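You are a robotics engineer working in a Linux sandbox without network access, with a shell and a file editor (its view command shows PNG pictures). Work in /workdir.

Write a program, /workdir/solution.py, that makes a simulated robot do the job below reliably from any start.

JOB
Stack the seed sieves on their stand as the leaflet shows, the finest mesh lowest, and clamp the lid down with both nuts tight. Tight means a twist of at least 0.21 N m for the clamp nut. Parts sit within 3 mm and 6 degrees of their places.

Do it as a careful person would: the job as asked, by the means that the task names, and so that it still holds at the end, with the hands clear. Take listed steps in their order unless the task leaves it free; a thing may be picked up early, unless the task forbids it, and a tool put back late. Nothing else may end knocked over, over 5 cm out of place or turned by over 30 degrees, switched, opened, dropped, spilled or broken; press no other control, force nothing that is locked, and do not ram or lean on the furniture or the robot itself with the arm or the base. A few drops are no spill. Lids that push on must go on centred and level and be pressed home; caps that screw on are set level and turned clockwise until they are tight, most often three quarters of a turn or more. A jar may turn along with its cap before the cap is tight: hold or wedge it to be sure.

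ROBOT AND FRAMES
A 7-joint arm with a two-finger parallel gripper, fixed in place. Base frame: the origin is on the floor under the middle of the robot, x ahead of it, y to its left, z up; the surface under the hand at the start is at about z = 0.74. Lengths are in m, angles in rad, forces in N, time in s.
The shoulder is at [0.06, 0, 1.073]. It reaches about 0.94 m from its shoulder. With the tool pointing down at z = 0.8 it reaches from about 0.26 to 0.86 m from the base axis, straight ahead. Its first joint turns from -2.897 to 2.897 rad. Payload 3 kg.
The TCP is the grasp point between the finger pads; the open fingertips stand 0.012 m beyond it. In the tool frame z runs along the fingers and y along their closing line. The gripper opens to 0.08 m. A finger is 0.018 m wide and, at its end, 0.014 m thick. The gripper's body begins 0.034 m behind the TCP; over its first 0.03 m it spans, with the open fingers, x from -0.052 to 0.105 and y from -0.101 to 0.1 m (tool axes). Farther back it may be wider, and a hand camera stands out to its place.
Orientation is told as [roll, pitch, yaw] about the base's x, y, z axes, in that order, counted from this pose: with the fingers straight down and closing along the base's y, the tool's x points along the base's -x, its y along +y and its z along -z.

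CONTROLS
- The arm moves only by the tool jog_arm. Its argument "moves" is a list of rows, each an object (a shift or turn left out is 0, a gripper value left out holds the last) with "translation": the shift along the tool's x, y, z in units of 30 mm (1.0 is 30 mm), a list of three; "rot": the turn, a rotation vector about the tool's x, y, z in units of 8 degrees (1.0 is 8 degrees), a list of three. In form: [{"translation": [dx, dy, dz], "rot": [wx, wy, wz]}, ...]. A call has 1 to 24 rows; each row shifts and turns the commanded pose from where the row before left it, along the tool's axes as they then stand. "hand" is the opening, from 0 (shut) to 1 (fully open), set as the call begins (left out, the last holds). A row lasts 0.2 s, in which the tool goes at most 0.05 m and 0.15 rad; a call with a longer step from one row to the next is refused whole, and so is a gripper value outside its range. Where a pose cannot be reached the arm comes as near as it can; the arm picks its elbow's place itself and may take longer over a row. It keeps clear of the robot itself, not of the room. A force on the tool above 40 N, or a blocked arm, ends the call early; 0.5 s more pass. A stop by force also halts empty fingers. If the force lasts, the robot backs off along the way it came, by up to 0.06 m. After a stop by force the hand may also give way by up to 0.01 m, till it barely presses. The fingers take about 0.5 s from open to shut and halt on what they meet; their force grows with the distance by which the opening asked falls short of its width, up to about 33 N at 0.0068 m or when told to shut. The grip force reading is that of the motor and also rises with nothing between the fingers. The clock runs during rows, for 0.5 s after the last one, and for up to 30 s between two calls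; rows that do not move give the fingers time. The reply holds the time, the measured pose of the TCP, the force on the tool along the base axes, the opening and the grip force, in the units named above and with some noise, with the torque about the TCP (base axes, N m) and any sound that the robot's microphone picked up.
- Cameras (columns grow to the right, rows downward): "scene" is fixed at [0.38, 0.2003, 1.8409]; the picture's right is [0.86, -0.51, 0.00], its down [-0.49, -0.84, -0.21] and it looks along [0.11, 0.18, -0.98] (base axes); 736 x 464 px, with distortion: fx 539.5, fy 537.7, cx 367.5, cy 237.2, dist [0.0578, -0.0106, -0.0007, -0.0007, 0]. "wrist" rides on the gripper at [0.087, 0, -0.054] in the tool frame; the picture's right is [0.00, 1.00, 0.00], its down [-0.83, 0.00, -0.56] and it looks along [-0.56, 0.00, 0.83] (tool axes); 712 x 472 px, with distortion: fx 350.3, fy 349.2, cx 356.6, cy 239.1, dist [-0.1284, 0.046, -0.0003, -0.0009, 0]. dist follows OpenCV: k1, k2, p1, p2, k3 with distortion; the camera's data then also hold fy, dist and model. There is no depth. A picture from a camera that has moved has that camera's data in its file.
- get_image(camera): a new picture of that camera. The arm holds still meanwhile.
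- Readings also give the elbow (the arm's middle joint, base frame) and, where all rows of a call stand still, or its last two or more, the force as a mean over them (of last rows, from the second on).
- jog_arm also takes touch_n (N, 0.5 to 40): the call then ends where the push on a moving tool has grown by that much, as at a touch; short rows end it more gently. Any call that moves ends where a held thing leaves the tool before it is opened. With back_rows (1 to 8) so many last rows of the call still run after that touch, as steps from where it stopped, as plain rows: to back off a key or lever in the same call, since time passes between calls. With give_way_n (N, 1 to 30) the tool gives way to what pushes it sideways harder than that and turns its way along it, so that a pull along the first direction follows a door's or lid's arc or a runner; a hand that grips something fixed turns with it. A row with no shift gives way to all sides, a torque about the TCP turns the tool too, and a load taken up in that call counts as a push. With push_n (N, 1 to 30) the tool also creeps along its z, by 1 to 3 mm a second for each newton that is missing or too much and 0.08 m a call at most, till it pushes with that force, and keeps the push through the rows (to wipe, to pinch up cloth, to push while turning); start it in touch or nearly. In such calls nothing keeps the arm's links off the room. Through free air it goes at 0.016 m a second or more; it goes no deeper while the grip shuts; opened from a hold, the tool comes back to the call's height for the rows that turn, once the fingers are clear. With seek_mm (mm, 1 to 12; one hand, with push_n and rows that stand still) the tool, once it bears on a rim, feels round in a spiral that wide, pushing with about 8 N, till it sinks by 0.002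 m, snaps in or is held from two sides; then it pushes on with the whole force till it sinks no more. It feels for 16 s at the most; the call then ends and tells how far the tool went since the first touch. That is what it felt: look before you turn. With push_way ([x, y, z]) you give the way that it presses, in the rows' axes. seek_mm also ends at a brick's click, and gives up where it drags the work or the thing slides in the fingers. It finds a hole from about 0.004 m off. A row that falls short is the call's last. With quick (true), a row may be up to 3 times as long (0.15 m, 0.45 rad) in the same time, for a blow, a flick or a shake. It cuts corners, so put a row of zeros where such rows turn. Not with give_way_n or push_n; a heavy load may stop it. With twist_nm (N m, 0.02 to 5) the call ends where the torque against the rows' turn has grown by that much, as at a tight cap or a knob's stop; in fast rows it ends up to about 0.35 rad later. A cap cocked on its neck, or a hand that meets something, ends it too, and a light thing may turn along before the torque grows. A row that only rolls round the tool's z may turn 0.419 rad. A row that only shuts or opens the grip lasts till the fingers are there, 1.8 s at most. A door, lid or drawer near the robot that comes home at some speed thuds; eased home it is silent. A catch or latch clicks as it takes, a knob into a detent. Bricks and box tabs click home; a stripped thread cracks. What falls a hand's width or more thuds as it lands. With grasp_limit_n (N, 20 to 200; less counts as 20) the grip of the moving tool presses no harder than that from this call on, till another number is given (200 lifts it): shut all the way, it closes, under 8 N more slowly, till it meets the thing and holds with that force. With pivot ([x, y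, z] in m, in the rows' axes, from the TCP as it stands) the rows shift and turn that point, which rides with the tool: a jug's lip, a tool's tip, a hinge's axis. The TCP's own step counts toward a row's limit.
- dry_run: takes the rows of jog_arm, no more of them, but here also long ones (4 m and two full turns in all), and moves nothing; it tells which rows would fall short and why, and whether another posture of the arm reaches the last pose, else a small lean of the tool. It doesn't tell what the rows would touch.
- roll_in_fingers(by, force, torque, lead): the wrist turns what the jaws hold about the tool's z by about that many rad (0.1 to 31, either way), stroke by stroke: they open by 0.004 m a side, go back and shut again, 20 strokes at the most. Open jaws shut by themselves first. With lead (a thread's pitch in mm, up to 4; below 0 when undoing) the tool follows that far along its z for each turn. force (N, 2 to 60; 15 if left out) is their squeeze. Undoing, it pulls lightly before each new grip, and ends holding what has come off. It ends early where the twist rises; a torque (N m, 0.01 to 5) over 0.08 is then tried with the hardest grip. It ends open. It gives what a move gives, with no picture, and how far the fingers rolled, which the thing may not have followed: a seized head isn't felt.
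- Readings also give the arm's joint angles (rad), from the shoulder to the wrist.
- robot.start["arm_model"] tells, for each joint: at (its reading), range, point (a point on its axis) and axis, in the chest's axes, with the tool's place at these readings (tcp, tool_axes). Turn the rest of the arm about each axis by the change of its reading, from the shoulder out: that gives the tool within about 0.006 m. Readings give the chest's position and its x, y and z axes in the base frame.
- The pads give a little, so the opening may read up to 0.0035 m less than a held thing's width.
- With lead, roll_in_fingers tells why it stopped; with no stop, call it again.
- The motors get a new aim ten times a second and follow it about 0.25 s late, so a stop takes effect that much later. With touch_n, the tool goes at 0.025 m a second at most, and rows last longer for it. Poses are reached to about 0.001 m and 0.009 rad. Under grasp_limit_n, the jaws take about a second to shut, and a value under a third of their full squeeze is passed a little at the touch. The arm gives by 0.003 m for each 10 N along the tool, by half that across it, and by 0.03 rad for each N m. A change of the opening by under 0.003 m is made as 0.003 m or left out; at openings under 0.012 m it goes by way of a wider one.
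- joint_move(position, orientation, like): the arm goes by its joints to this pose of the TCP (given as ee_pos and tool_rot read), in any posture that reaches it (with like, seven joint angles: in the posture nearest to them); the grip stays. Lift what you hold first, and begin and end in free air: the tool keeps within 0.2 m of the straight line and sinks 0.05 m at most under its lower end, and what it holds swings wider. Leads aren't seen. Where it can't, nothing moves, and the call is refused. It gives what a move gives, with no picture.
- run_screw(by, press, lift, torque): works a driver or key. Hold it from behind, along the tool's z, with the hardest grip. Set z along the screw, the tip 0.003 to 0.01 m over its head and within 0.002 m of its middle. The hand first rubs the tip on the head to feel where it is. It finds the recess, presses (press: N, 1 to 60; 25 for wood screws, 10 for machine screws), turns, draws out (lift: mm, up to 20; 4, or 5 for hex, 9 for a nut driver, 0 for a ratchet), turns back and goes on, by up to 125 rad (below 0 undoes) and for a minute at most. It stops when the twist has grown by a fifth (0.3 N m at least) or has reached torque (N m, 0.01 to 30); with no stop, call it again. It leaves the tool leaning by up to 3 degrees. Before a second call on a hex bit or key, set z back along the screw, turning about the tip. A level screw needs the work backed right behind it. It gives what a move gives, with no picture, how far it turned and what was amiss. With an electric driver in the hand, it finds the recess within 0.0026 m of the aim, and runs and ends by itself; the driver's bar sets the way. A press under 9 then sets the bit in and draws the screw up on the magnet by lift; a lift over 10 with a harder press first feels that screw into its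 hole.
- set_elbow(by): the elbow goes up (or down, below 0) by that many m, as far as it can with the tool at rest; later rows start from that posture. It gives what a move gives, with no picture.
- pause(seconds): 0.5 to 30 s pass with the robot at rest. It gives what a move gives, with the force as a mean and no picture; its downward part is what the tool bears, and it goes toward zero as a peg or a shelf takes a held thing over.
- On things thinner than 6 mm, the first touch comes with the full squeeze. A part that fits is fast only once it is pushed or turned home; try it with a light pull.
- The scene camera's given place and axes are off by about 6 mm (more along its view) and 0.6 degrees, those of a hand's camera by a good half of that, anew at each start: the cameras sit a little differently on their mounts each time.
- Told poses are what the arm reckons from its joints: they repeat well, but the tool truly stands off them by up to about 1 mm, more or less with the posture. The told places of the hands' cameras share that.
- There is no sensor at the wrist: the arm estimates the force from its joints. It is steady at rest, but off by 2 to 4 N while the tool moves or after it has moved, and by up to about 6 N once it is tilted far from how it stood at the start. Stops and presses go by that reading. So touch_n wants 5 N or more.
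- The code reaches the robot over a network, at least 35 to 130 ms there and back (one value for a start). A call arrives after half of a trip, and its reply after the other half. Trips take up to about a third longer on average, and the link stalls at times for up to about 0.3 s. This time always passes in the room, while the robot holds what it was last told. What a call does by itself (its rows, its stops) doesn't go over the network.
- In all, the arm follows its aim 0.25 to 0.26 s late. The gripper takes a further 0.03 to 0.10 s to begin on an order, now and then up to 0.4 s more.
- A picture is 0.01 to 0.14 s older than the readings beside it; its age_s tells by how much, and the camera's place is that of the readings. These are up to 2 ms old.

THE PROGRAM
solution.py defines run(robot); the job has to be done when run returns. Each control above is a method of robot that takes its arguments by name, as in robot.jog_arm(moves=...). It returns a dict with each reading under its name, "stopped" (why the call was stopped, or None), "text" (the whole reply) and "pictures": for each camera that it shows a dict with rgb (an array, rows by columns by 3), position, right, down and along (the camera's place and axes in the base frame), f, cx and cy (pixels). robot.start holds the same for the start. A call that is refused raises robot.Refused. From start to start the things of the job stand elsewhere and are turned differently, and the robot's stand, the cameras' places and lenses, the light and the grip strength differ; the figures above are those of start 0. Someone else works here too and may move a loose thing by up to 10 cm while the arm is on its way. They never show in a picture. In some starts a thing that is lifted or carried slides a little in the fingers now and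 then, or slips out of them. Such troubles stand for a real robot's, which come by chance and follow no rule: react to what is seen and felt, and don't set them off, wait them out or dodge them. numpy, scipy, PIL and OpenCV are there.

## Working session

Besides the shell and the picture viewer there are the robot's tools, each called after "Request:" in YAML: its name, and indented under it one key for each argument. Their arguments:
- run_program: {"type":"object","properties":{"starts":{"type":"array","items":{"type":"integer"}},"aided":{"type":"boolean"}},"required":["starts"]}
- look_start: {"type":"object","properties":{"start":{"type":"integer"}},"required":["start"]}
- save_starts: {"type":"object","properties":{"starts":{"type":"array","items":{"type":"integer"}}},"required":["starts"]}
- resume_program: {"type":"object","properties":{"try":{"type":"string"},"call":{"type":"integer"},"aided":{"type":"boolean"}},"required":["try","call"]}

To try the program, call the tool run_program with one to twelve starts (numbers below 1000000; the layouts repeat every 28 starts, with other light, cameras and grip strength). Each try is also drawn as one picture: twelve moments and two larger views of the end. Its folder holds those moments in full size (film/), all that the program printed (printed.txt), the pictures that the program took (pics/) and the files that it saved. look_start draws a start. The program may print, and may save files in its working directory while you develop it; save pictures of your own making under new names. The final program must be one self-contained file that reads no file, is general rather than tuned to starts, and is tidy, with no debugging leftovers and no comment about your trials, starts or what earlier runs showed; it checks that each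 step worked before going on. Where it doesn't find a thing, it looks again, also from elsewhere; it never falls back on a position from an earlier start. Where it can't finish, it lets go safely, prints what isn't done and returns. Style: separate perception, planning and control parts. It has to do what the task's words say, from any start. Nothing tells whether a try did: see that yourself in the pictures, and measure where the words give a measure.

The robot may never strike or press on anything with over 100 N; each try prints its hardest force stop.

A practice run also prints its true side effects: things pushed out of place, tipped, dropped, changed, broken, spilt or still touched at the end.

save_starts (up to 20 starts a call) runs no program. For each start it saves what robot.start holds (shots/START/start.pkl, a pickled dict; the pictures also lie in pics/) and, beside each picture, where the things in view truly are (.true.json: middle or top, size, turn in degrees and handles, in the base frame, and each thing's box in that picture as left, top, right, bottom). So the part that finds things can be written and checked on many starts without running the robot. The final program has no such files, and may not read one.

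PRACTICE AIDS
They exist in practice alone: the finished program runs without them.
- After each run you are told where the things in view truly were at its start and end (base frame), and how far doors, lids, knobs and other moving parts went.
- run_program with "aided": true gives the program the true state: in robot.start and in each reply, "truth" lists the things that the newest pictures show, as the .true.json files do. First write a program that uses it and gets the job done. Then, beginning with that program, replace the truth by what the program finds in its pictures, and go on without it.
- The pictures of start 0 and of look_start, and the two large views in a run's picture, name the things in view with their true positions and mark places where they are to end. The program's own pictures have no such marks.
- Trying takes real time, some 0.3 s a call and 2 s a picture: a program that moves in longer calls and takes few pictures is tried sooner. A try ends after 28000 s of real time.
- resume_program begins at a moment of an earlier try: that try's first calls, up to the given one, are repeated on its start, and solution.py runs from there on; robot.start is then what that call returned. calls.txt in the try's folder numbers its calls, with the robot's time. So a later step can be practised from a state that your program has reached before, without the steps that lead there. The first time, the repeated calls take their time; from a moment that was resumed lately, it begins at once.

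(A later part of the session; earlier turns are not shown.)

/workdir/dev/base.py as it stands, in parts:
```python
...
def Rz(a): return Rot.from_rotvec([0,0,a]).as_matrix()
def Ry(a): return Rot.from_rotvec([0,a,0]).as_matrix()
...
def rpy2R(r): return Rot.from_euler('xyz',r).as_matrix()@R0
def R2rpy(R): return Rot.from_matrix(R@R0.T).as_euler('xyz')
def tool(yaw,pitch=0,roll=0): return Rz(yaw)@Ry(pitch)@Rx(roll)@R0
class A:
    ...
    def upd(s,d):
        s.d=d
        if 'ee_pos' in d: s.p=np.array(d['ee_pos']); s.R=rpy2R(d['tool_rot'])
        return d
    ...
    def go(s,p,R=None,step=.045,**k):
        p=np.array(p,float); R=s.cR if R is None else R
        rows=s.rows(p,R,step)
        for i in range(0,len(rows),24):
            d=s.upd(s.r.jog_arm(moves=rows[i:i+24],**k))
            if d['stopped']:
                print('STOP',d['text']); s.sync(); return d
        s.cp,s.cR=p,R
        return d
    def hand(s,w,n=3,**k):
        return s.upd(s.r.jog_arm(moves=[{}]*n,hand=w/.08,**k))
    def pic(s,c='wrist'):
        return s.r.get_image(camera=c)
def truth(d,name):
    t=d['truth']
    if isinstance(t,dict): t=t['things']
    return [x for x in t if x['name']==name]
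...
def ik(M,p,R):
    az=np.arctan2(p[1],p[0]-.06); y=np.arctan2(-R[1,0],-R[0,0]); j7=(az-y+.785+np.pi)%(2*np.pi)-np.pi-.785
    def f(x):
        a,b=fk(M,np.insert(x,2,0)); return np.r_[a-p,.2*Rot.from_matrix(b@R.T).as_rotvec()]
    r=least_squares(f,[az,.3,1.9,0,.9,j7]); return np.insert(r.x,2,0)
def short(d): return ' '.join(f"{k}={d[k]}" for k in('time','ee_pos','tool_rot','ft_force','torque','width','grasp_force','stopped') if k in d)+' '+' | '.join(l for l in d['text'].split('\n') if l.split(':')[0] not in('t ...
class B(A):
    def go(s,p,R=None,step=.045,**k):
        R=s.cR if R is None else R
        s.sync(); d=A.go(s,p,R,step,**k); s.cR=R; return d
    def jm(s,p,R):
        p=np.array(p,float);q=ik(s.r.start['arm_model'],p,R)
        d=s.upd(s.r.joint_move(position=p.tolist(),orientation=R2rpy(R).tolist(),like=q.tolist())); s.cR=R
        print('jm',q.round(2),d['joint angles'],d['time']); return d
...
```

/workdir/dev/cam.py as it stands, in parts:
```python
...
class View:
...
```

View /workdir/v/a.png

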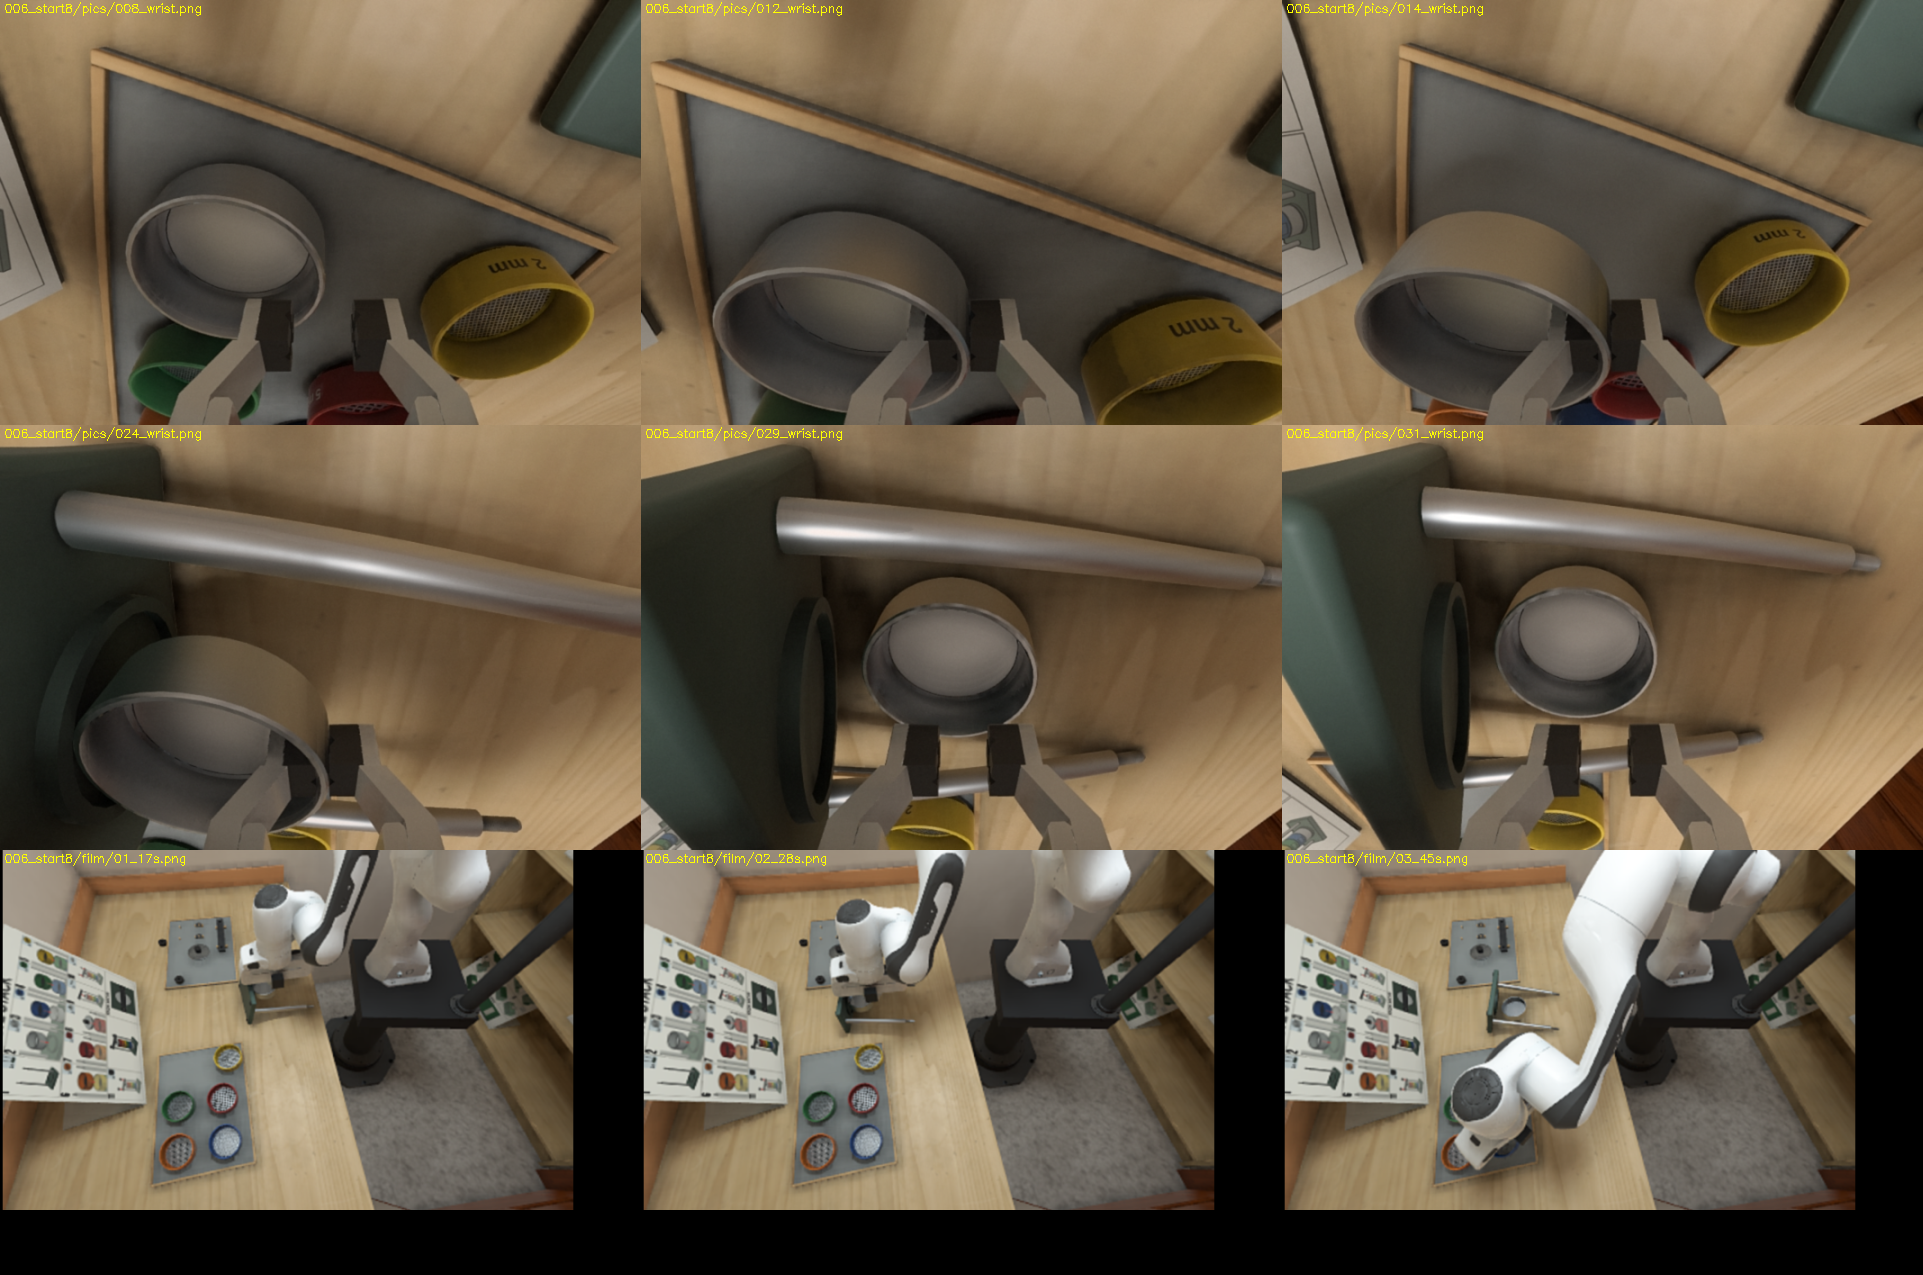

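```bash
cd /workdir; cat > dev/e4.py <<'E'
def run(robot):
    a=B(robot)
    p=np.array([.5,.2,1.02]);R=tool(.35)
    a.jm(p,R)
    cp=p.copy()
    def rep(t): print(t,a.d['time'],((a.p-cp)*1e3).round(2),(Rot.from_matrix(a.R@R.T).as_rotvec()*1e3).round(1),a.d['joint angles'],a.d['ft_force'])
    def step(v,n=1,z=0,**k):
        nonlocal cp
        v=np.array(v)*1e-3; cp=cp+v
        a.upd(robot.jog_arm(moves=[{'translation':(R.T@v/.03/n).tolist()}]*n+[{}]*z,**k)); rep(f'step {(v*1e3).round(1)} {n} {z} {k}')
    rep('jm')
    for i in range(3): a.upd(robot.pause(seconds=.5)); rep('pause')
    for i in range(4): step([0,0,0])
    step([30,0,0])
    for i in range(3): a.upd(robot.pause(seconds=.5)); rep('pause')
    for i in range(2): step([0,0,0])
    for i in range(6): step([.3,0,0])
    for i in range(6): step([-.3,0,0])
    for i in range(6): step([0,.3,0])
    for i in range(6): step([0,0,-1])
    for i in range(4): step([0,0,-5],5,3)
    for i in range(4): step([0,0,5],5,0,touch_n=6)
    for i in range(3): a.upd(robot.pause(seconds=.5)); rep('pause')
    for i in range(4): step([0,0,-5],5,0,touch_n=6)
    for i in range(3): step([0,0,5],5,0,give_way_n=6)
E
cat dev/base.py dev/e4.py > solution.py
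```

```text
(no output)
```

Request:
run_program:
  starts: [8]
  aided: true

```text
start 8: the program ran to its end; ended at 61 s after 56 calls; force stops 0; side effects: none; picture: runs/007_start8/film.png
truly, at the start (base frame, m): sieve stand middle [0.598, 0.207, 0.846], turned -70.0 degrees; catch pan middle [0.694, 0.409, 0.76], turned -78.0 degrees; blue sieve middle [0.543, 0.592, 0.76], turned -78.0 degrees; green sieve middle [0.672, 0.512, 0.76], turned -78.0 degrees; yellow sieve middle [0.565, 0.375, 0.76], turned 41.0 degrees; orange sieve middle [0.65, 0.614, 0.76], turned -78.0 degrees; red sieve middle [0.564, 0.489, 0.76], turned -78.0 degrees; sieve lid middle [0.722, -0.035, 0.758], turned -7.0 degrees; clamp bar middle [0.654, -0.116, 0.758], turned -80.0 degrees; steel washer middle [0.734, -0.112, 0.754], turned -80.0 degrees; steel washer middle [0.745, -0.171, 0.754], turned -80.0 degrees; clamp nut middle [0.859, -0.076, 0.747], turned -71.0 degrees; clamp nut middle [0.763, 0.095, 0.752], turned -157.0 degrees
truly, at the end (base frame, m): sieve stand middle [0.598, 0.207, 0.846], turned -70.0 degrees; catch pan middle [0.694, 0.409, 0.76], turned -78.0 degrees; blue sieve middle [0.543, 0.592, 0.76], turned -78.0 degrees; green sieve middle [0.672, 0.512, 0.76], turned -78.0 degrees; yellow sieve middle [0.565, 0.375, 0.76], turned 41.0 degrees; orange sieve middle [0.65, 0.614, 0.76], turned -78.0 degrees; red sieve middle [0.564, 0.489, 0.76], turned -78.0 degrees; sieve lid middle [0.722, -0.035, 0.758], turned -7.0 degrees; clamp bar middle [0.654, -0.116, 0.758], turned -80.0 degrees; steel washer middle [0.734, -0.112, 0.754], turned -80.0 degrees; clamp nut middle [0.859, -0.076, 0.747], turned -71.0 degrees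; clamp nut middle [0.763, 0.095, 0.752], turned -157.0 degrees; sieve tray middle [0.618, 0.5, 0.744], turned -78.0 degrees; clamp parts tray middle [0.718, -0.054, 0.746], turned -80.0 degrees; sieve leaflet middle [0.925, 0.336, 0.873], turned -70.0 degrees
[0.429, -0.04, -0.023, 2.274, 0.0, 0.908, 0.058] [-1.8, -0.1, 3.4]
step [ 0.  0. -5.] 5 3 {} 34.4 [-0.3  0.1 -0.2] [ 2.6 -1.2 -1. ] [0.428, -0.033, -0.023, 2.279, 0.0, 0.894, 0.058] [-2.3, 0.9, 1.6]
step [ 0.  0. -5.] 5 3 {} 36.6 [-0.1  0.3  0.5] [ 2.6 -1.2 -1. ] [0.428, -0.028, -0.023, 2.285, 0.0, 0.883, 0.056] [-1.2, 0.5, 2.1]
step [ 0.  0. -5.] 5 3 {} 38.7 [0.1 0.1 0.4] [ 2.6 -1.2 -1. ] [0.428, -0.019, -0.021, 2.29, 0.0, 0.869, 0.056] [-1.0, 1.0, 2.6]
step [ 0.  0. -5.] 5 3 {} 40.9 [ 0.1  0.2 -0.1] [ 2.6 -1.2 -1. ] [0.428, -0.01, -0.021, 2.295, 0.002, 0.855, 0.056] [-1.1, -0.7, 2.4]
step [0. 0. 5.] 5 0 {'touch_n': 6} 42.4 [ 0.2  0.1 -0. ] [ 2.6 -1.2 -1. ] [0.426, -0.019, -0.021, 2.29, 0.0, 0.869, 0.056] [-0.9, 1.6, 2.2]
step [0. 0. 5.] 5 0 {'touch_n': 6} 44.0 [ 0.2  0.  -0. ] [ 2.6 -1.2 -1. ] [0.426, -0.026, -0.021, 2.285, 0.0, 0.881, 0.056] [-0.6, 1.1, 2.1]
step [0. 0. 5.] 5 0 {'touch_n': 6} 45.5 [ 0.  -0.3 -0.1] [ 2.6 -1.2 -1. ] [0.426, -0.033, -0.021, 2.281, 0.0, 0.894, 0.056] [-0.3, 0.8, 0.2]
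step [0. 0. 5.] 5 0 {'touch_n': 6} 47.1 [ 0.1 -0.2  0.1] [ 2.6 -1.2 -1. ] [0.426, -0.04, -0.021, 2.274, 0.0, 0.906, 0.056] [-1.1, 0.7, -0.2]
pause 48.1 [ 0.  -0.2 -0.2] [ 2.6 -1.2 -1. ] [0.426, -0.04, -0.021, 2.274, 0.0, 0.906, 0.056] [-1.1, 0.5, 0.0]
pause 49.2 [ 0.  -0.2 -0.1] [ 2.6 -1.2 -1. ] [0.426, -0.04, -0.021, 2.274, 0.0, 0.906, 0.056] [-1.2, 0.6, -0.2]
pause 50.2 [ 0.  -0.2 -0.1] [ 2.6 -1.2 -1. ] [0.426, -0.04, -0.021, 2.274, 0.0, 0.906, 0.056] [-1.0, 0.6, -0.1]
step [ 0.  0. -5.] 5 0 {'touch_n': 6} 51.8 [ 0.  -0.3 -0. ] [ 1.9  0.7 -1. ] [0.424, -0.033, -0.021, 2.279, 0.0, 0.895, 0.056] [-1.0, 0.2, 1.7]
step [ 0.  0. -5.] 5 0 {'touch_n': 6} 53.3 [ 0.2 -0.6  0.3] [ 2.6 -1.2 -1. ] [0.424, -0.026, -0.019, 2.285, 0.0, 0.881, 0.056] [-1.5, 1.0, 2.2]
step [ 0.  0. -5.] 5 0 {'touch_n': 6} 54.9 [ 0.4 -0.4  0.5] [ 2.6 -1.2 -1. ] [0.424, -0.019, -0.019, 2.29, 0.0, 0.869, 0.054] [-1.0, 1.0, 2.2]
step [ 0.  0. -5.] 5 0 {'touch_n': 6} 56.4 [ 0.6 -0.4 -0.7] [ 2.6 -1.2 -1. ] [0.424, -0.009, -0.019, 2.295, 0.002, 0.855, 0.054] [-1.2, 0.6, 2.3]
step [0. 0. 5.] 5 0 {'give_way_n': 6} 58.0 [-0.2  0.3 -0.4] [ 2.6 -1.2 -1. ] [0.424, -0.019, -0.017, 2.292, 0.0, 0.867, 0.056] [-0.6, -0.3, 0.9]
step [0. 0. 5.] 5 0 {'give_way_n': 6} 59.5 [-0.2 -0.1  0.3] [ 2.6 -1.2 -1. ] [0.424, -0.028, -0.017, 2.286, 0.0, 0.883, 0.056] [0.4, 1.0, 0.1]
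step [0. 0. 5.] 5 0 {'give_way_n': 6} 61.1 [ 0.6 -0.1  0.2] [ 2.6 -1.2 -1. ] [0.422, -0.031, -0.017, 2.278, 0.0, 0.895, 0.056] [-0.1, 0.0, 0.3]
```

```bash
cd /workdir; R=$(ls -d runs/* | tail -1); echo $R; cut -c1-330 $R/printed.txt | head -42
```

```text
runs/007_start8
jm [ 0.43 -0.13  0.    2.36 -0.    0.91  0.08] [0.44, -0.127, -0.014, 2.356, 0.002, 0.916, 0.075] 2.5
jm 2.5 [-0.1  0.   0. ] [ 1.8  3.8 -1. ] [0.44, -0.127, -0.014, 2.356, 0.002, 0.916, 0.075] [-1.4, 1.1, 2.1]
pause 3.5 [ 0.  -0.2 -0.1] [ 1.8  3.8 -1. ] [0.44, -0.127, -0.014, 2.356, 0.002, 0.915, 0.075] [-1.4, 0.9, 2.1]
pause 4.5 [ 0.  -0.2 -0.1] [ 1.8  3.8 -1. ] [0.44, -0.127, -0.014, 2.356, 0.002, 0.915, 0.075] [-1.5, 1.0, 2.2]
pause 5.6 [ 0.  -0.2 -0.1] [ 1.8  3.8 -1. ] [0.44, -0.127, -0.014, 2.356, 0.002, 0.915, 0.075] [-1.4, 0.9, 2.2]
step [0. 0. 0.] 1 0 {} 6.3 [ 0.  -0.2 -0.1] [ 1.8  3.8 -1. ] [0.44, -0.127, -0.014, 2.356, 0.002, 0.915, 0.075] [-1.4, 0.9, 2.1]
step [0. 0. 0.] 1 0 {} 7.1 [ 0.  -0.2 -0.1] [ 1.8  3.8 -1. ] [0.44, -0.127, -0.014, 2.356, 0.002, 0.915, 0.075] [-1.5, 0.8, 2.1]
step [0. 0. 0.] 1 0 {} 7.9 [ 0.  -0.2 -0.1] [ 1.8  3.8 -1. ] [0.44, -0.127, -0.014, 2.356, 0.002, 0.915, 0.075] [-1.4, 1.0, 2.2]
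step [0. 0. 0.] 1 0 {} 8.6 [ 0.  -0.2 -0.1] [ 1.8  3.8 -1. ] [0.44, -0.127, -0.014, 2.356, 0.002, 0.915, 0.075] [-1.4, 1.0, 2.2]
step [30.  0.  0.] 1 0 {} 9.5 [ 0.6 -0.1 -0.3] [ 1.9  0.7 -1. ] [0.428, -0.047, -0.026, 2.267, 0.0, 0.923, 0.052] [-1.9, 0.5, 0.9]
pause 10.5 [ 0.3  0.2 -0.3] [ 2.6 -1.2 -1. ] [0.428, -0.049, -0.024, 2.269, 0.0, 0.92, 0.054] [-2.0, 0.3, 1.0]
pause 11.6 [ 0.3  0.2 -0.3] [ 2.6 -1.2 -1. ] [0.428, -0.049, -0.024, 2.269, 0.0, 0.922, 0.054] [-2.0, 0.4, 1.0]
pause 12.6 [ 0.3  0.1 -0.3] [ 2.6 -1.2 -1. ] [0.428, -0.049, -0.024, 2.269, 0.0, 0.922, 0.054] [-2.0, 0.3, 1.0]
step [0. 0. 0.] 1 0 {} 13.4 [ 0.3  0.2 -0.3] [ 2.6 -1.2 -1. ] [0.428, -0.049, -0.024, 2.269, 0.0, 0.922, 0.054] [-2.0, 0.2, 1.0]
step [0. 0. 0.] 1 0 {} 14.1 [ 0.3  0.2 -0.3] [ 2.6 -1.2 -1. ] [0.428, -0.049, -0.024, 2.269, 0.0, 0.922, 0.054] [-1.9, 0.3, 1.2]
step [0.3 0.  0. ] 1 0 {} 14.9 [ 0.   0.2 -0.3] [ 2.6 -1.2 -1. ] [0.428, -0.049, -0.024, 2.269, 0.0, 0.922, 0.054] [-1.9, 0.2, 1.0]
step [0.3 0.  0. ] 1 0 {} 15.6 [-0.3  0.1 -0.3] [ 2.6 -1.2 -1. ] [0.428, -0.049, -0.024, 2.269, 0.0, 0.922, 0.054] [-2.2, 0.4, 0.9]
step [0.3 0.  0. ] 1 0 {} 16.4 [0.  0.  0.2] [ 2.6 -1.2 -1. ] [0.428, -0.049, -0.024, 2.265, 0.0, 0.923, 0.054] [-0.7, -0.2, 1.9]
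step [0.3 0.  0. ] 1 0 {} 17.1 [-0.3  0.1  0.3] [ 2.6 -1.2 -1. ] [0.428, -0.049, -0.024, 2.265, 0.0, 0.923, 0.054] [-0.9, -0.2, 1.8]
step [0.3 0.  0. ] 1 0 {} 17.9 [0.3 0.3 0.1] [ 2.6 -1.2 -1. ] [0.428, -0.045, -0.026, 2.262, 0.0, 0.923, 0.052] [-2.2, 0.4, 0.6]
step [0.3 0.  0. ] 1 0 {} 18.7 [0.  0.4 0.2] [ 2.6 -1.2 -1. ] [0.428, -0.045, -0.026, 2.262, 0.0, 0.923, 0.052] [-2.3, 0.3, 0.8]
step [-0.3  0.   0. ] 1 0 {} 19.4 [0.3 0.4 0.2] [ 2.6 -1.2 -1. ] [0.428, -0.045, -0.026, 2.262, 0.0, 0.923, 0.052] [-2.2, 0.3, 0.8]
step [-0.3  0.   0. ] 1 0 {} 20.2 [0.6 0.4 0.2] [ 2.6 -1.2 -1. ] [0.428, -0.045, -0.026, 2.262, 0.0, 0.923, 0.052] [-2.1, 0.3, 0.7]
step [-0.3  0.   0. ] 1 0 {} 20.9 [0.  0.3 0.2] [ 2.6 -1.2 -1. ] [0.428, -0.049, -0.024, 2.265, 0.0, 0.923, 0.054] [-1.4, 0.3, 1.3]
step [-0.3  0.   0. ] 1 0 {} 21.7 [0.3 0.2 0.1] [ 2.6 -1.2 -1. ] [0.428, -0.049, -0.024, 2.265, 0.0, 0.923, 0.054] [-1.4, 0.3, 1.3]
step [-0.3  0.   0. ] 1 0 {} 22.4 [0.6 0.2 0.1] [ 2.6 -1.2 -1. ] [0.428, -0.049, -0.024, 2.265, 0.0, 0.923, 0.054] [-1.5, 0.2, 1.3]
step [-0.3  0.   0. ] 1 0 {} 23.2 [-0.3  0.2  0.2] [ 2.6 -1.2 -1. ] [0.428, -0.051, -0.024, 2.269, 0.0, 0.922, 0.054] [0.2, 1.3, 1.2]
step [0.  0.3 0. ] 1 0 {} 23.9 [-0.2 -0.1  0.1] [ 2.6 -1.2 -1. ] [0.428, -0.051, -0.024, 2.269, 0.0, 0.922, 0.054] [0.2, 1.2, 1.1]
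step [0.  0.3 0. ] 1 0 {} 24.7 [-0.2 -0.4  0.1] [ 2.6 -1.2 -1. ] [0.428, -0.051, -0.024, 2.269, 0.0, 0.922, 0.054] [0.3, 1.2, 1.2]
step [0.  0.3 0. ] 1 0 {} 25.5 [-0.1  0.3  0.3] [ 2.6 -1.2 -1. ] [0.428, -0.051, -0.024, 2.267, 0.0, 0.923, 0.056] [-0.5, 1.5, 1.6]
step [0.  0.3 0. ] 1 0 {} 26.2 [-0.1  0.   0.2] [ 2.6 -1.2 -1. ] [0.428, -0.051, -0.024, 2.267, 0.0, 0.923, 0.056] [-0.6, 1.7, 1.5]
step [0.  0.3 0. ] 1 0 {} 27.0 [-0.1 -0.3  0.2] [ 2.6 -1.2 -1. ] [0.428, -0.051, -0.024, 2.267, 0.0, 0.923, 0.056] [-0.6, 1.7, 1.7]
step [0.  0.3 0. ] 1 0 {} 27.7 [-0.1  0.3  0.3] [ 2.6 -1.2 -1. ] [0.429, -0.049, -0.023, 2.265, 0.0, 0.923, 0.058] [-1.4, 0.8, 1.8]
step [ 0.  0. -1.] 1 0 {} 28.5 [-0.2  0.5  0.2] [ 2.6 -1.2 -1. ] [0.429, -0.047, -0.023, 2.267, 0.0, 0.92, 0.058] [-1.3, -0.1, 1.2]
step [ 0.  0. -1.] 1 0 {} 29.2 [-0.2  0.5  0.1] [ 2.6 -1.2 -1. ] [0.429, -0.045, -0.023, 2.269, 0.0, 0.918, 0.058] [-1.1, 0.0, 2.2]
step [ 0.  0. -1.] 1 0 {} 30.0 [-0.3  0.3  0.1] [ 2.6 -1.2 -1. ] [0.429, -0.045, -0.023, 2.271, 0.0, 0.915, 0.058] [-2.0, 0.1, 2.1]
step [ 0.  0. -1.] 1 0 {} 30.7 [-0.1  0.5  0.1] [ 2.6 -1.2 -1. ] [0.429, -0.044, -0.023, 2.271, 0.0, 0.913, 0.058] [-1.5, 0.2, 1.1]
step [ 0.  0. -1.] 1 0 {} 31.5 [-0.5  0.3 -0.1] [ 2.6 -1.2 -1. ] [0.429, -0.042, -0.023, 2.272, 0.0, 0.909, 0.058] [-1.4, 0.9, 1.4]
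step [ 0.  0. -1.] 1 0 {} 32.2 [-0.2  0.4 -0. ] [ 2.6 -1.2 -1. ] [0.429, -0.04, -0.023, 2.274, 0.0, 0.908, 0.058] [-1.8, -0.1, 3.4]
step [ 0.  0. -5.] 5 3 {} 34.4 [-0.3  0.1 -0.2] [ 2.6 -1.2 -1. ] [0.428, -0.033, -0.023, 2.279, 0.0, 0.894, 0.058] [-2.3, 0.9, 1.6]
step [ 0.  0. -5.] 5 3 {} 36.6 [-0.1  0.3  0.5] [ 2.6 -1.2 -1. ] [0.428, -0.028, -0.023, 2.285, 0.0, 0.883, 0.056] [-1.2, 0.5, 2.1]
step [ 0.  0. -5.] 5 3 {} 38.7 [0.1 0.1 0.4] [ 2.6 -1.2 -1. ] [0.428, -0.019, -0.021, 2.29, 0.0, 0.869, 0.056] [-1.0, 1.0, 2.6]
```

```bash
cd /workdir; cat >> dev/base.py <<'E'
class C(A):
    def jm(s,p,R):
        p=np.array(p,float);q=ik(s.r.start['arm_model'],p,R)
        d=s.upd(s.r.joint_move(position=p.tolist(),orientation=R2rpy(R).tolist(),like=q.tolist())); s.cR=R; s.cp=p
        return d
    def see(s,nm):
        d=s.pic(); print('   TRUE',[(x['name'],x['centre'],x['yaw'],x['tilt']) for n in (nm,'sieve stand') for x in truth(d,n)])
E
sed -i "s/print('STOP',d\['text'\]); //" dev/base.py
cat > dev/e5.py <<'E'
def run(robot):
    a=C(robot)
    c=np.array([.59847,.20677,0]); F=-1.21878+np.pi/2; Z=np.array([0,0,1.])
    f=Rz(F)[:,0]; l=Rz(F)[:,1]
    def pick(nm,p,R,z,w,back=0):
        a.jm(p+Z*1.03-back,R)
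        print(nm,'over',short(a.go(p+Z*(z+.04),R,hand=w/.08))); a.see(nm)
        print('down',short(a.go(p+Z*z,R,touch_n=8)))
        print('shut',short(a.hand(0,4))); a.see(nm)
        print('up',short(a.go(p+Z*(z+.05),R,step=.015))); a.see(nm)
        a.go(p+Z*1.03-back)
    def place(nm,p,R,z,w,h=.02):
        a.jm(p+Z*1.03,R)
        print('in',short(a.go(p+Z*(z+h),R,touch_n=7))); a.see(nm)
        print('set',short(a.go(p+Z*(z-.004),R,step=.002,touch_n=6)))
        print('pause',short(a.upd(robot.pause(seconds=.5)))); a.see(nm)
        if w:
            print('open',short(a.hand(w,3))); a.see(nm)
            a.go(p+Z*(z+.05),R); a.see(nm)
            a.go(p+Z*1.03)
    for i,nm in enumerate(('catch pan','blue sieve','green sieve','yellow sieve','orange sieve','red sieve')):
        t=np.array(truth(robot.start,nm)[0]['centre']); t[2]=0
        az=np.arctan2(t[1],t[0]-.06); 
        g=az+(.8 if nm=='yellow sieve' else 0)
        tilt=.17 if nm=='orange sieve' else 0
        R=Rz(az)@Ry(-tilt)@Rz(-az)@tool(g+np.pi/2); p=t-Rz(g)[:,0]*.0365
        pick(nm,p,R,.769,.02,Rz(az)[:,0]*.25*tilt)
        place(nm,c-Rz(F+.1)[:,0]*.0365,tool(F+np.pi/2+.1),.786+.024*i-.006,.016)
    pick('sieve lid',np.array([.7222,-.0354,0]),tool(-.05),.769,.04)
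    place('sieve lid',c,tool(F+.9),.925,.04)
    pick('clamp bar',np.array([.6537,-.1165,0]),tool(-1.3933+np.pi),.763,.045)
    place('clamp bar',c,tool(F+np.pi/2),.938,.045,.035)
    for s,p in((1,[.734,-.1123,0]),(-1,[.7446,-.1713,0])):
        pick('steel washer',np.array(p),tool(-1.3933+np.pi/2),.760,.04)
        place('steel washer',c+s*.066*l,tool(F),.946,.04,.025)
    pick('clamp nut',np.array([.8585,-.0758,0]),tool(-.1,-.1),.755,.045,.04*f)
    place('clamp nut',c+.066*l,tool(F,-.1),.96,0,.02)
E
cat dev/base.py dev/e5.py > solution.py
cat > tab2.py <<'E'
import json,pickle,numpy as np,sys
sys.path.insert(0,'dev')
from cam import *
np.set_printoptions(suppress=True)
for s in range(28):
    d=pickle.load(open(f'shots/{s}/start.pkl','rb'))
    t=json.load(open(f'shots/{s}/pics/000_scene.true.json'))['things']+json.load(open(f'shots/{s}/pics/000_wrist.true.json'))['things']
    st=t[0];c=np.array(st['centre']);F=np.radians(st['yaw']+90)
    v=View(d['pictures']['wrist']);R=rpy2R(d['tool_rot'])
    o={}
    for x in t:
        if x['name'] in('sieve leaflet','clamp nut','sieve lid'): o[str(x['centre'])]=f"{x['name'][6:]} {(Rz(-F)@(x['centre']-c))[:2].round(3)}"+(f" {x['size']} y{x['yaw']-st['yaw']}" if 'leaf' in x['name'] else f" r{np.hypot(x['centre'][0]-.06,x['centre'][1]):.3f}")
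    print(s,np.round(R.T@(v.p0-d['ee_pos'])*1e3,1),np.round(Rot.from_matrix(R.T@v.R0).as_euler('xyz',degrees=True),2),v.K[[1,0,1],[1,2,2]],round(np.degrees(F-np.arctan2(c[1],c[0]-.06))),*o.values())
E
python3 tab2.py
```

```text
0 [ 85.6   0.1 -53.2] [-34.25  -0.04  90.01] [349.2 356.6 239.1] -13 lid [ 0.016 -0.173] r0.613 nut [ 0.171 -0.393] r0.809 nut [ 0.13  -0.223] r0.731
1 [ 85.5  -0.2 -53.4] [-34.31  -0.05  89.96] [349.2 356.6 239.1] -8 lid [ 0.074 -0.163] r0.684 nut [ 0.152 -0.265] r0.778 nut [ 0.194 -0.387] r0.854
2 [ 85.4   0.1 -53.3] [-34.23   0.02  90.03] [349.2 356.6 239.1] -1 lid [ 0.076 -0.234] r0.684 nut [ 0.126 -0.443] r0.820 nut [ 0.086 -0.335] r0.732 leaflet [ 0.295 -0.055] [0.42, 0.193, 0.265] y-7.0
3 [ 85.4   0.  -53.3] [-34.25  -0.07  89.98] [349.2 356.6 239.1] -10 lid [ 0.049 -0.174] r0.672 nut [ 0.121 -0.259] r0.755 nut [ 0.151 -0.306] r0.795
4 [ 85.3  -0.1 -53.4] [-34.3    0.06  89.99] [349.2 356.6 239.1] -5 lid [ 0.106 -0.223] r0.598 nut [ 0.201 -0.33 ] r0.724 nut [ 0.285 -0.418] r0.838
5 [ 85.7  -0.2 -53.1] [-34.23   0.09  90.04] [349.2 356.6 239.1] -9 lid [-0.048 -0.17 ] r0.547 nut [ 0.129 -0.417] r0.790 nut [ 0.136 -0.308] r0.758
6 [ 85.3  -0.2 -53.6] [-34.17  -0.09  89.97] [349.2 356.6 239.1] 2 lid [ 0.088 -0.182] r0.596 nut [ 0.193 -0.327] r0.749 nut [ 0.225 -0.438] r0.834 leaflet [0.354 0.046] [0.42, 0.193, 0.265] y7.0
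7 [ 85.3   0.2 -53.1] [-34.29   0.01  90.06] [349.2 356.6 239.1] -7 lid [ 0.006 -0.153] r0.517 nut [ 0.122 -0.16 ] r0.633 nut [ 0.206 -0.339] r0.761
8 [ 85.4   0.1 -53.4] [-34.16   0.01  90.01] [349.2 356.6 239.1] -1 lid [ 0.034 -0.27 ] r0.663 nut [ 0.148 -0.355] r0.803 nut [ 0.117 -0.162] r0.709
9 [ 85.3   0.1 -53.5] [-34.29  -0.01  89.87] [349.2 356.6 239.1] 2 lid [ 0.092 -0.231] r0.661 nut [ 0.139 -0.459] r0.814 nut [ 0.114 -0.307] r0.713
10 [ 85.5  -0.1 -53.7] [-34.23   0.02  89.89] [349.2 356.6 239.1] -10 lid [ 0.067 -0.232] r0.693 nut [ 0.176 -0.316] r0.818 nut [ 0.132 -0.38 ] r0.795
11 [ 85.6   0.3 -53.3] [-34.17  -0.01  89.99] [349.2 356.6 239.1] -12 lid [ 0.074 -0.201] r0.604 nut [ 0.136 -0.346] r0.700 nut [ 0.097 -0.463] r0.714
12 [ 85.5   0.2 -53.6] [-34.18  -0.    89.96] [349.2 356.6 239.1] -2 lid [ 0.099 -0.224] r0.622 nut [ 0.139 -0.342] r0.706 nut [ 0.155 -0.433] r0.765
13 [ 85.6   0.1 -53.4] [-34.24  -0.04  89.99] [349.2 356.6 239.1] -3 lid [ 0.071 -0.174] r0.618 nut [ 0.166 -0.296] r0.744 nut [ 0.178 -0.454] r0.825
14 [ 85.6   0.1 -53.3] [-34.21  -0.06  89.91] [349.2 356.6 239.1] 3 lid [-0.007 -0.17 ] r0.607 nut [ 0.108 -0.419] r0.822 nut [ 0.129 -0.299] r0.782
15 [ 85.5   0.3 -53.1] [-34.27  -0.01  90.03] [349.2 356.6 239.1] -10 lid [ 0.084 -0.234] r0.643 nut [ 0.189 -0.284] r0.757 nut [ 0.14  -0.417] r0.754
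16 [ 85.6   0.  -53.5] [-34.2   -0.09  89.96] [349.2 356.6 239.1] -6 lid [ 0.097 -0.216] r0.688 nut [ 0.193 -0.289] r0.800 nut [ 0.227 -0.35 ] r0.851
17 [ 85.7   0.1 -53.3] [-34.27   0.    89.96] [349.2 356.6 239.1] -10 lid [ 0.038 -0.223] r0.663 nut [ 0.13 -0.44] r0.816 nut [ 0.099 -0.386] r0.766
18 [ 85.2   0.  -53.5] [-34.26  -0.01  89.95] [349.2 356.6 239.1] -13 lid [ 0.083 -0.231] r0.613 nut [ 0.137 -0.129] r0.656 nut [ 0.135 -0.415] r0.720
19 [ 85.5   0.1 -53.5] [-34.18   0.08  89.96] [349.2 356.6 239.1] -4 lid [ 0.094 -0.165] r0.606 nut [ 0.217 -0.356] r0.785 nut [ 0.142 -0.269] r0.682
20 [ 85.6   0.1 -53.4] [-34.23   0.1   90.06] [349.2 356.6 239.1] 0 lid [ 0.091 -0.161] r0.675 nut [ 0.169 -0.312] r0.797 nut [ 0.202 -0.438] r0.883
21 [ 85.6   0.3 -53.2] [-34.21  -0.04  90.07] [349.2 356.6 239.1] 9 lid [ 0.003 -0.263] r0.733 nut [ 0.12  -0.304] r0.855 nut [ 0.063 -0.417] r0.868
22 [ 85.4   0.3 -53.2] [-34.25  -0.08  90.06] [349.2 356.6 239.1] -6 lid [ 0.074 -0.176] r0.614 nut [ 0.149 -0.276] r0.712 nut [ 0.145 -0.4  ] r0.756
23 [ 85.3  -0.  -53.5] [-34.27   0.1   90.09] [349.2 356.6 239.1] -4 lid [ 0.071 -0.181] r0.627 nut [ 0.124 -0.261] r0.700 nut [ 0.173 -0.361] r0.783
24 [ 85.4   0.2 -53.7] [-34.11   0.04  89.99] [349.2 356.6 239.1] -4 lid [ 0.164 -0.131] r0.661 nut [ 0.309 -0.39 ] r0.875 nut [ 0.219 -0.229] r0.736
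25 [ 85.3   0.  -53.1] [-34.21   0.01  89.91] [349.2 356.6 239.1] -1 lid [-0.047 -0.174] r0.526 nut [ 0.116 -0.289] r0.719 nut [ 0.161 -0.214] r0.736
26 [ 85.5  -0.1 -53.6] [-34.22  -0.03  89.97] [349.2 356.6 239.1] -5 lid [ 0.038 -0.176] r0.645 nut [ 0.067 -0.34 ] r0.722 nut [ 0.085 -0.405] r0.766
27 [ 85.5   0.  -53.4] [-34.17  -0.07  89.93] [349.2 356.6 239.1] 5 lid [-0.068 -0.198] r0.502 nut [ 0.034 -0.447] r0.731 nut [ 0.078 -0.319] r0.689
```

Request:
run_program:
  starts: [8]
  aided: true

```text
start 8: the program ran to its end; ended at 292 s after 215 calls; force stops 1, the hardest at 339 N; side effects: sv nut0 is still touched; picture: runs/008_start8/film.png
truly, at the start (base frame, m): sieve stand middle [0.598, 0.207, 0.846], turned -70.0 degrees; catch pan middle [0.694, 0.409, 0.76], turned -78.0 degrees; blue sieve middle [0.543, 0.592, 0.76], turned -78.0 degrees; green sieve middle [0.672, 0.512, 0.76], turned -78.0 degrees; yellow sieve middle [0.565, 0.375, 0.76], turned 41.0 degrees; orange sieve middle [0.65, 0.614, 0.76], turned -78.0 degrees; red sieve middle [0.564, 0.489, 0.76], turned -78.0 degrees; sieve lid middle [0.722, -0.035, 0.758], turned -7.0 degrees; clamp bar middle [0.654, -0.116, 0.758], turned -80.0 degrees; steel washer middle [0.734, -0.112, 0.754], turned -80.0 degrees; steel washer middle [0.745, -0.171, 0.754], turned -80.0 degrees; clamp nut middle [0.859, -0.076, 0.747], turned -71.0 degrees; clamp nut middle [0.763, 0.095, 0.752], turned -157.0 degrees
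truly, at the end (base frame, m): sieve stand middle [0.598, 0.207, 0.846], turned -70.0 degrees; catch pan middle [0.598, 0.207, 0.771], turned -85.0 degrees; blue sieve middle [0.598, 0.207, 0.795], turned -104.0 degrees; green sieve middle [0.598, 0.207, 0.819], turned -95.0 degrees; yellow sieve middle [0.565, 0.375, 0.76], turned 41.0 degrees; orange sieve middle [0.599, 0.207, 0.843], turned -98.0 degrees; red sieve middle [0.599, 0.207, 0.867], turned -96.0 degrees; sieve lid middle [0.599, 0.208, 0.889], turned 68.0 degrees; clamp bar middle [0.599, 0.207, 0.932], turned -70.0 degrees; steel washer middle [0.576, 0.269, 0.938], turned -70.0 degrees; steel washer middle [0.62, 0.145, 0.938], turned -57.0 degrees; clamp nut middle [0.575, 0.269, 0.954], turned -46.0 degrees; clamp nut middle [0.763, 0.095, 0.752], turned -157.0 degrees; sieve tray middle [0.618, 0.5, 0.744], turned -78.0 degrees; sieve leaflet middle [0.925, 0.336, 0.873], turned -70.0 degrees; clamp parts tray middle [0.718, -0.054, 0.746], turned -80.0 degrees
-0.096, -0.103] ft_force=[0.5, 0.9, 3.2] torque=[0.11, 0.2, -0.03] width=0.0452 grasp_force=0.0 stopped=stopped in row 1: the force on the tool changed by as much as was asked; the commanded pose now lies on the row's line, as far along as the tool got stops so far: 1, the hardest at 339 N | stopped in row 1: the force on the tool changed by as much as was asked; the commanded pose now lies on the row's line, as far along as the tool got
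shut time=280.7 ee_pos=[0.8588, -0.076, 0.762] tool_rot=[0.002, -0.096, -0.103] ft_force=[0.4, 0.2, 2.4] torque=[0.13, 0.2, -0.03] width=0.0252 grasp_force=24.0 stopped=None mean force: [0.44, 0.34, 2.67] | stops so far: 1, the hardest at 339 N
   TRUE [('clamp nut', [0.859, -0.075, 0.748], -72.0, 0), ('clamp nut', [0.763, 0.095, 0.752], -157.0, 0), ('sieve stand', [0.598, 0.207, 0.846], -70.0, 0)]
up time=281.9 ee_pos=[0.8579, -0.0758, 0.804] tool_rot=[0.002, -0.098, -0.094] ft_force=[-1.7, 0.1, 0.4] torque=[0.16, -0.19, -0.27] width=0.0252 grasp_force=23.9 stopped=None stops so far: 1, the hardest at 339 N
   TRUE [('clamp nut', [0.858, -0.075, 0.79], -71.0, 0), ('clamp nut', [0.763, 0.095, 0.752], -157.0, 0), ('sieve stand', [0.598, 0.207, 0.846], -70.0, 0)]
in time=288.6 ee_pos=[0.5762, 0.2689, 0.9801] tool_rot=[-0.003, -0.103, 0.351] ft_force=[-1.6, 0.2, 2.3] torque=[-0.01, -0.04, 0.07] width=0.0252 grasp_force=24.0 stopped=None stops so far: 1, the hardest at 339 N
   TRUE [('clamp nut', [0.576, 0.269, 0.966], -46.0, 0), ('clamp nut', [0.763, 0.095, 0.752], -157.0, 0), ('sieve stand', [0.598, 0.207, 0.846], -70.0, 0)]
set time=290.9 ee_pos=[0.5755, 0.2692, 0.9691] tool_rot=[-0.001, -0.103, 0.352] ft_force=[-1.1, 1.2, 1.9] torque=[-0.17, 0.04, -0.07] width=0.0252 grasp_force=24.6 stopped=stopped in row 8: the force on the tool changed by as much as was asked; the commanded pose now lies on the row's line, as far along as the tool got stops so far: 1, the hardest at 339 N | stopped in row 8: the force on the tool changed by as much as was asked; the commanded pose now lies on the row's line, as far along as the tool got
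pause time=291.9 ee_pos=[0.5755, 0.2692, 0.9691] tool_rot=[-0.001, -0.103, 0.352] ft_force=[-1.2, 1.1, 1.5] torque=[-0.15, 0.03, -0.06] width=0.0252 grasp_force=24.5 stopped=None mean force: [-1.16, 1.15, 1.7] | stops so far: 1, the hardest at 339 N
   TRUE [('clamp nut', [0.575, 0.269, 0.954], -46.0, 0), ('clamp nut', [0.763, 0.095, 0.752], -157.0, 0), ('sieve stand', [0.598, 0.207, 0.846], -70.0, 0)]
```

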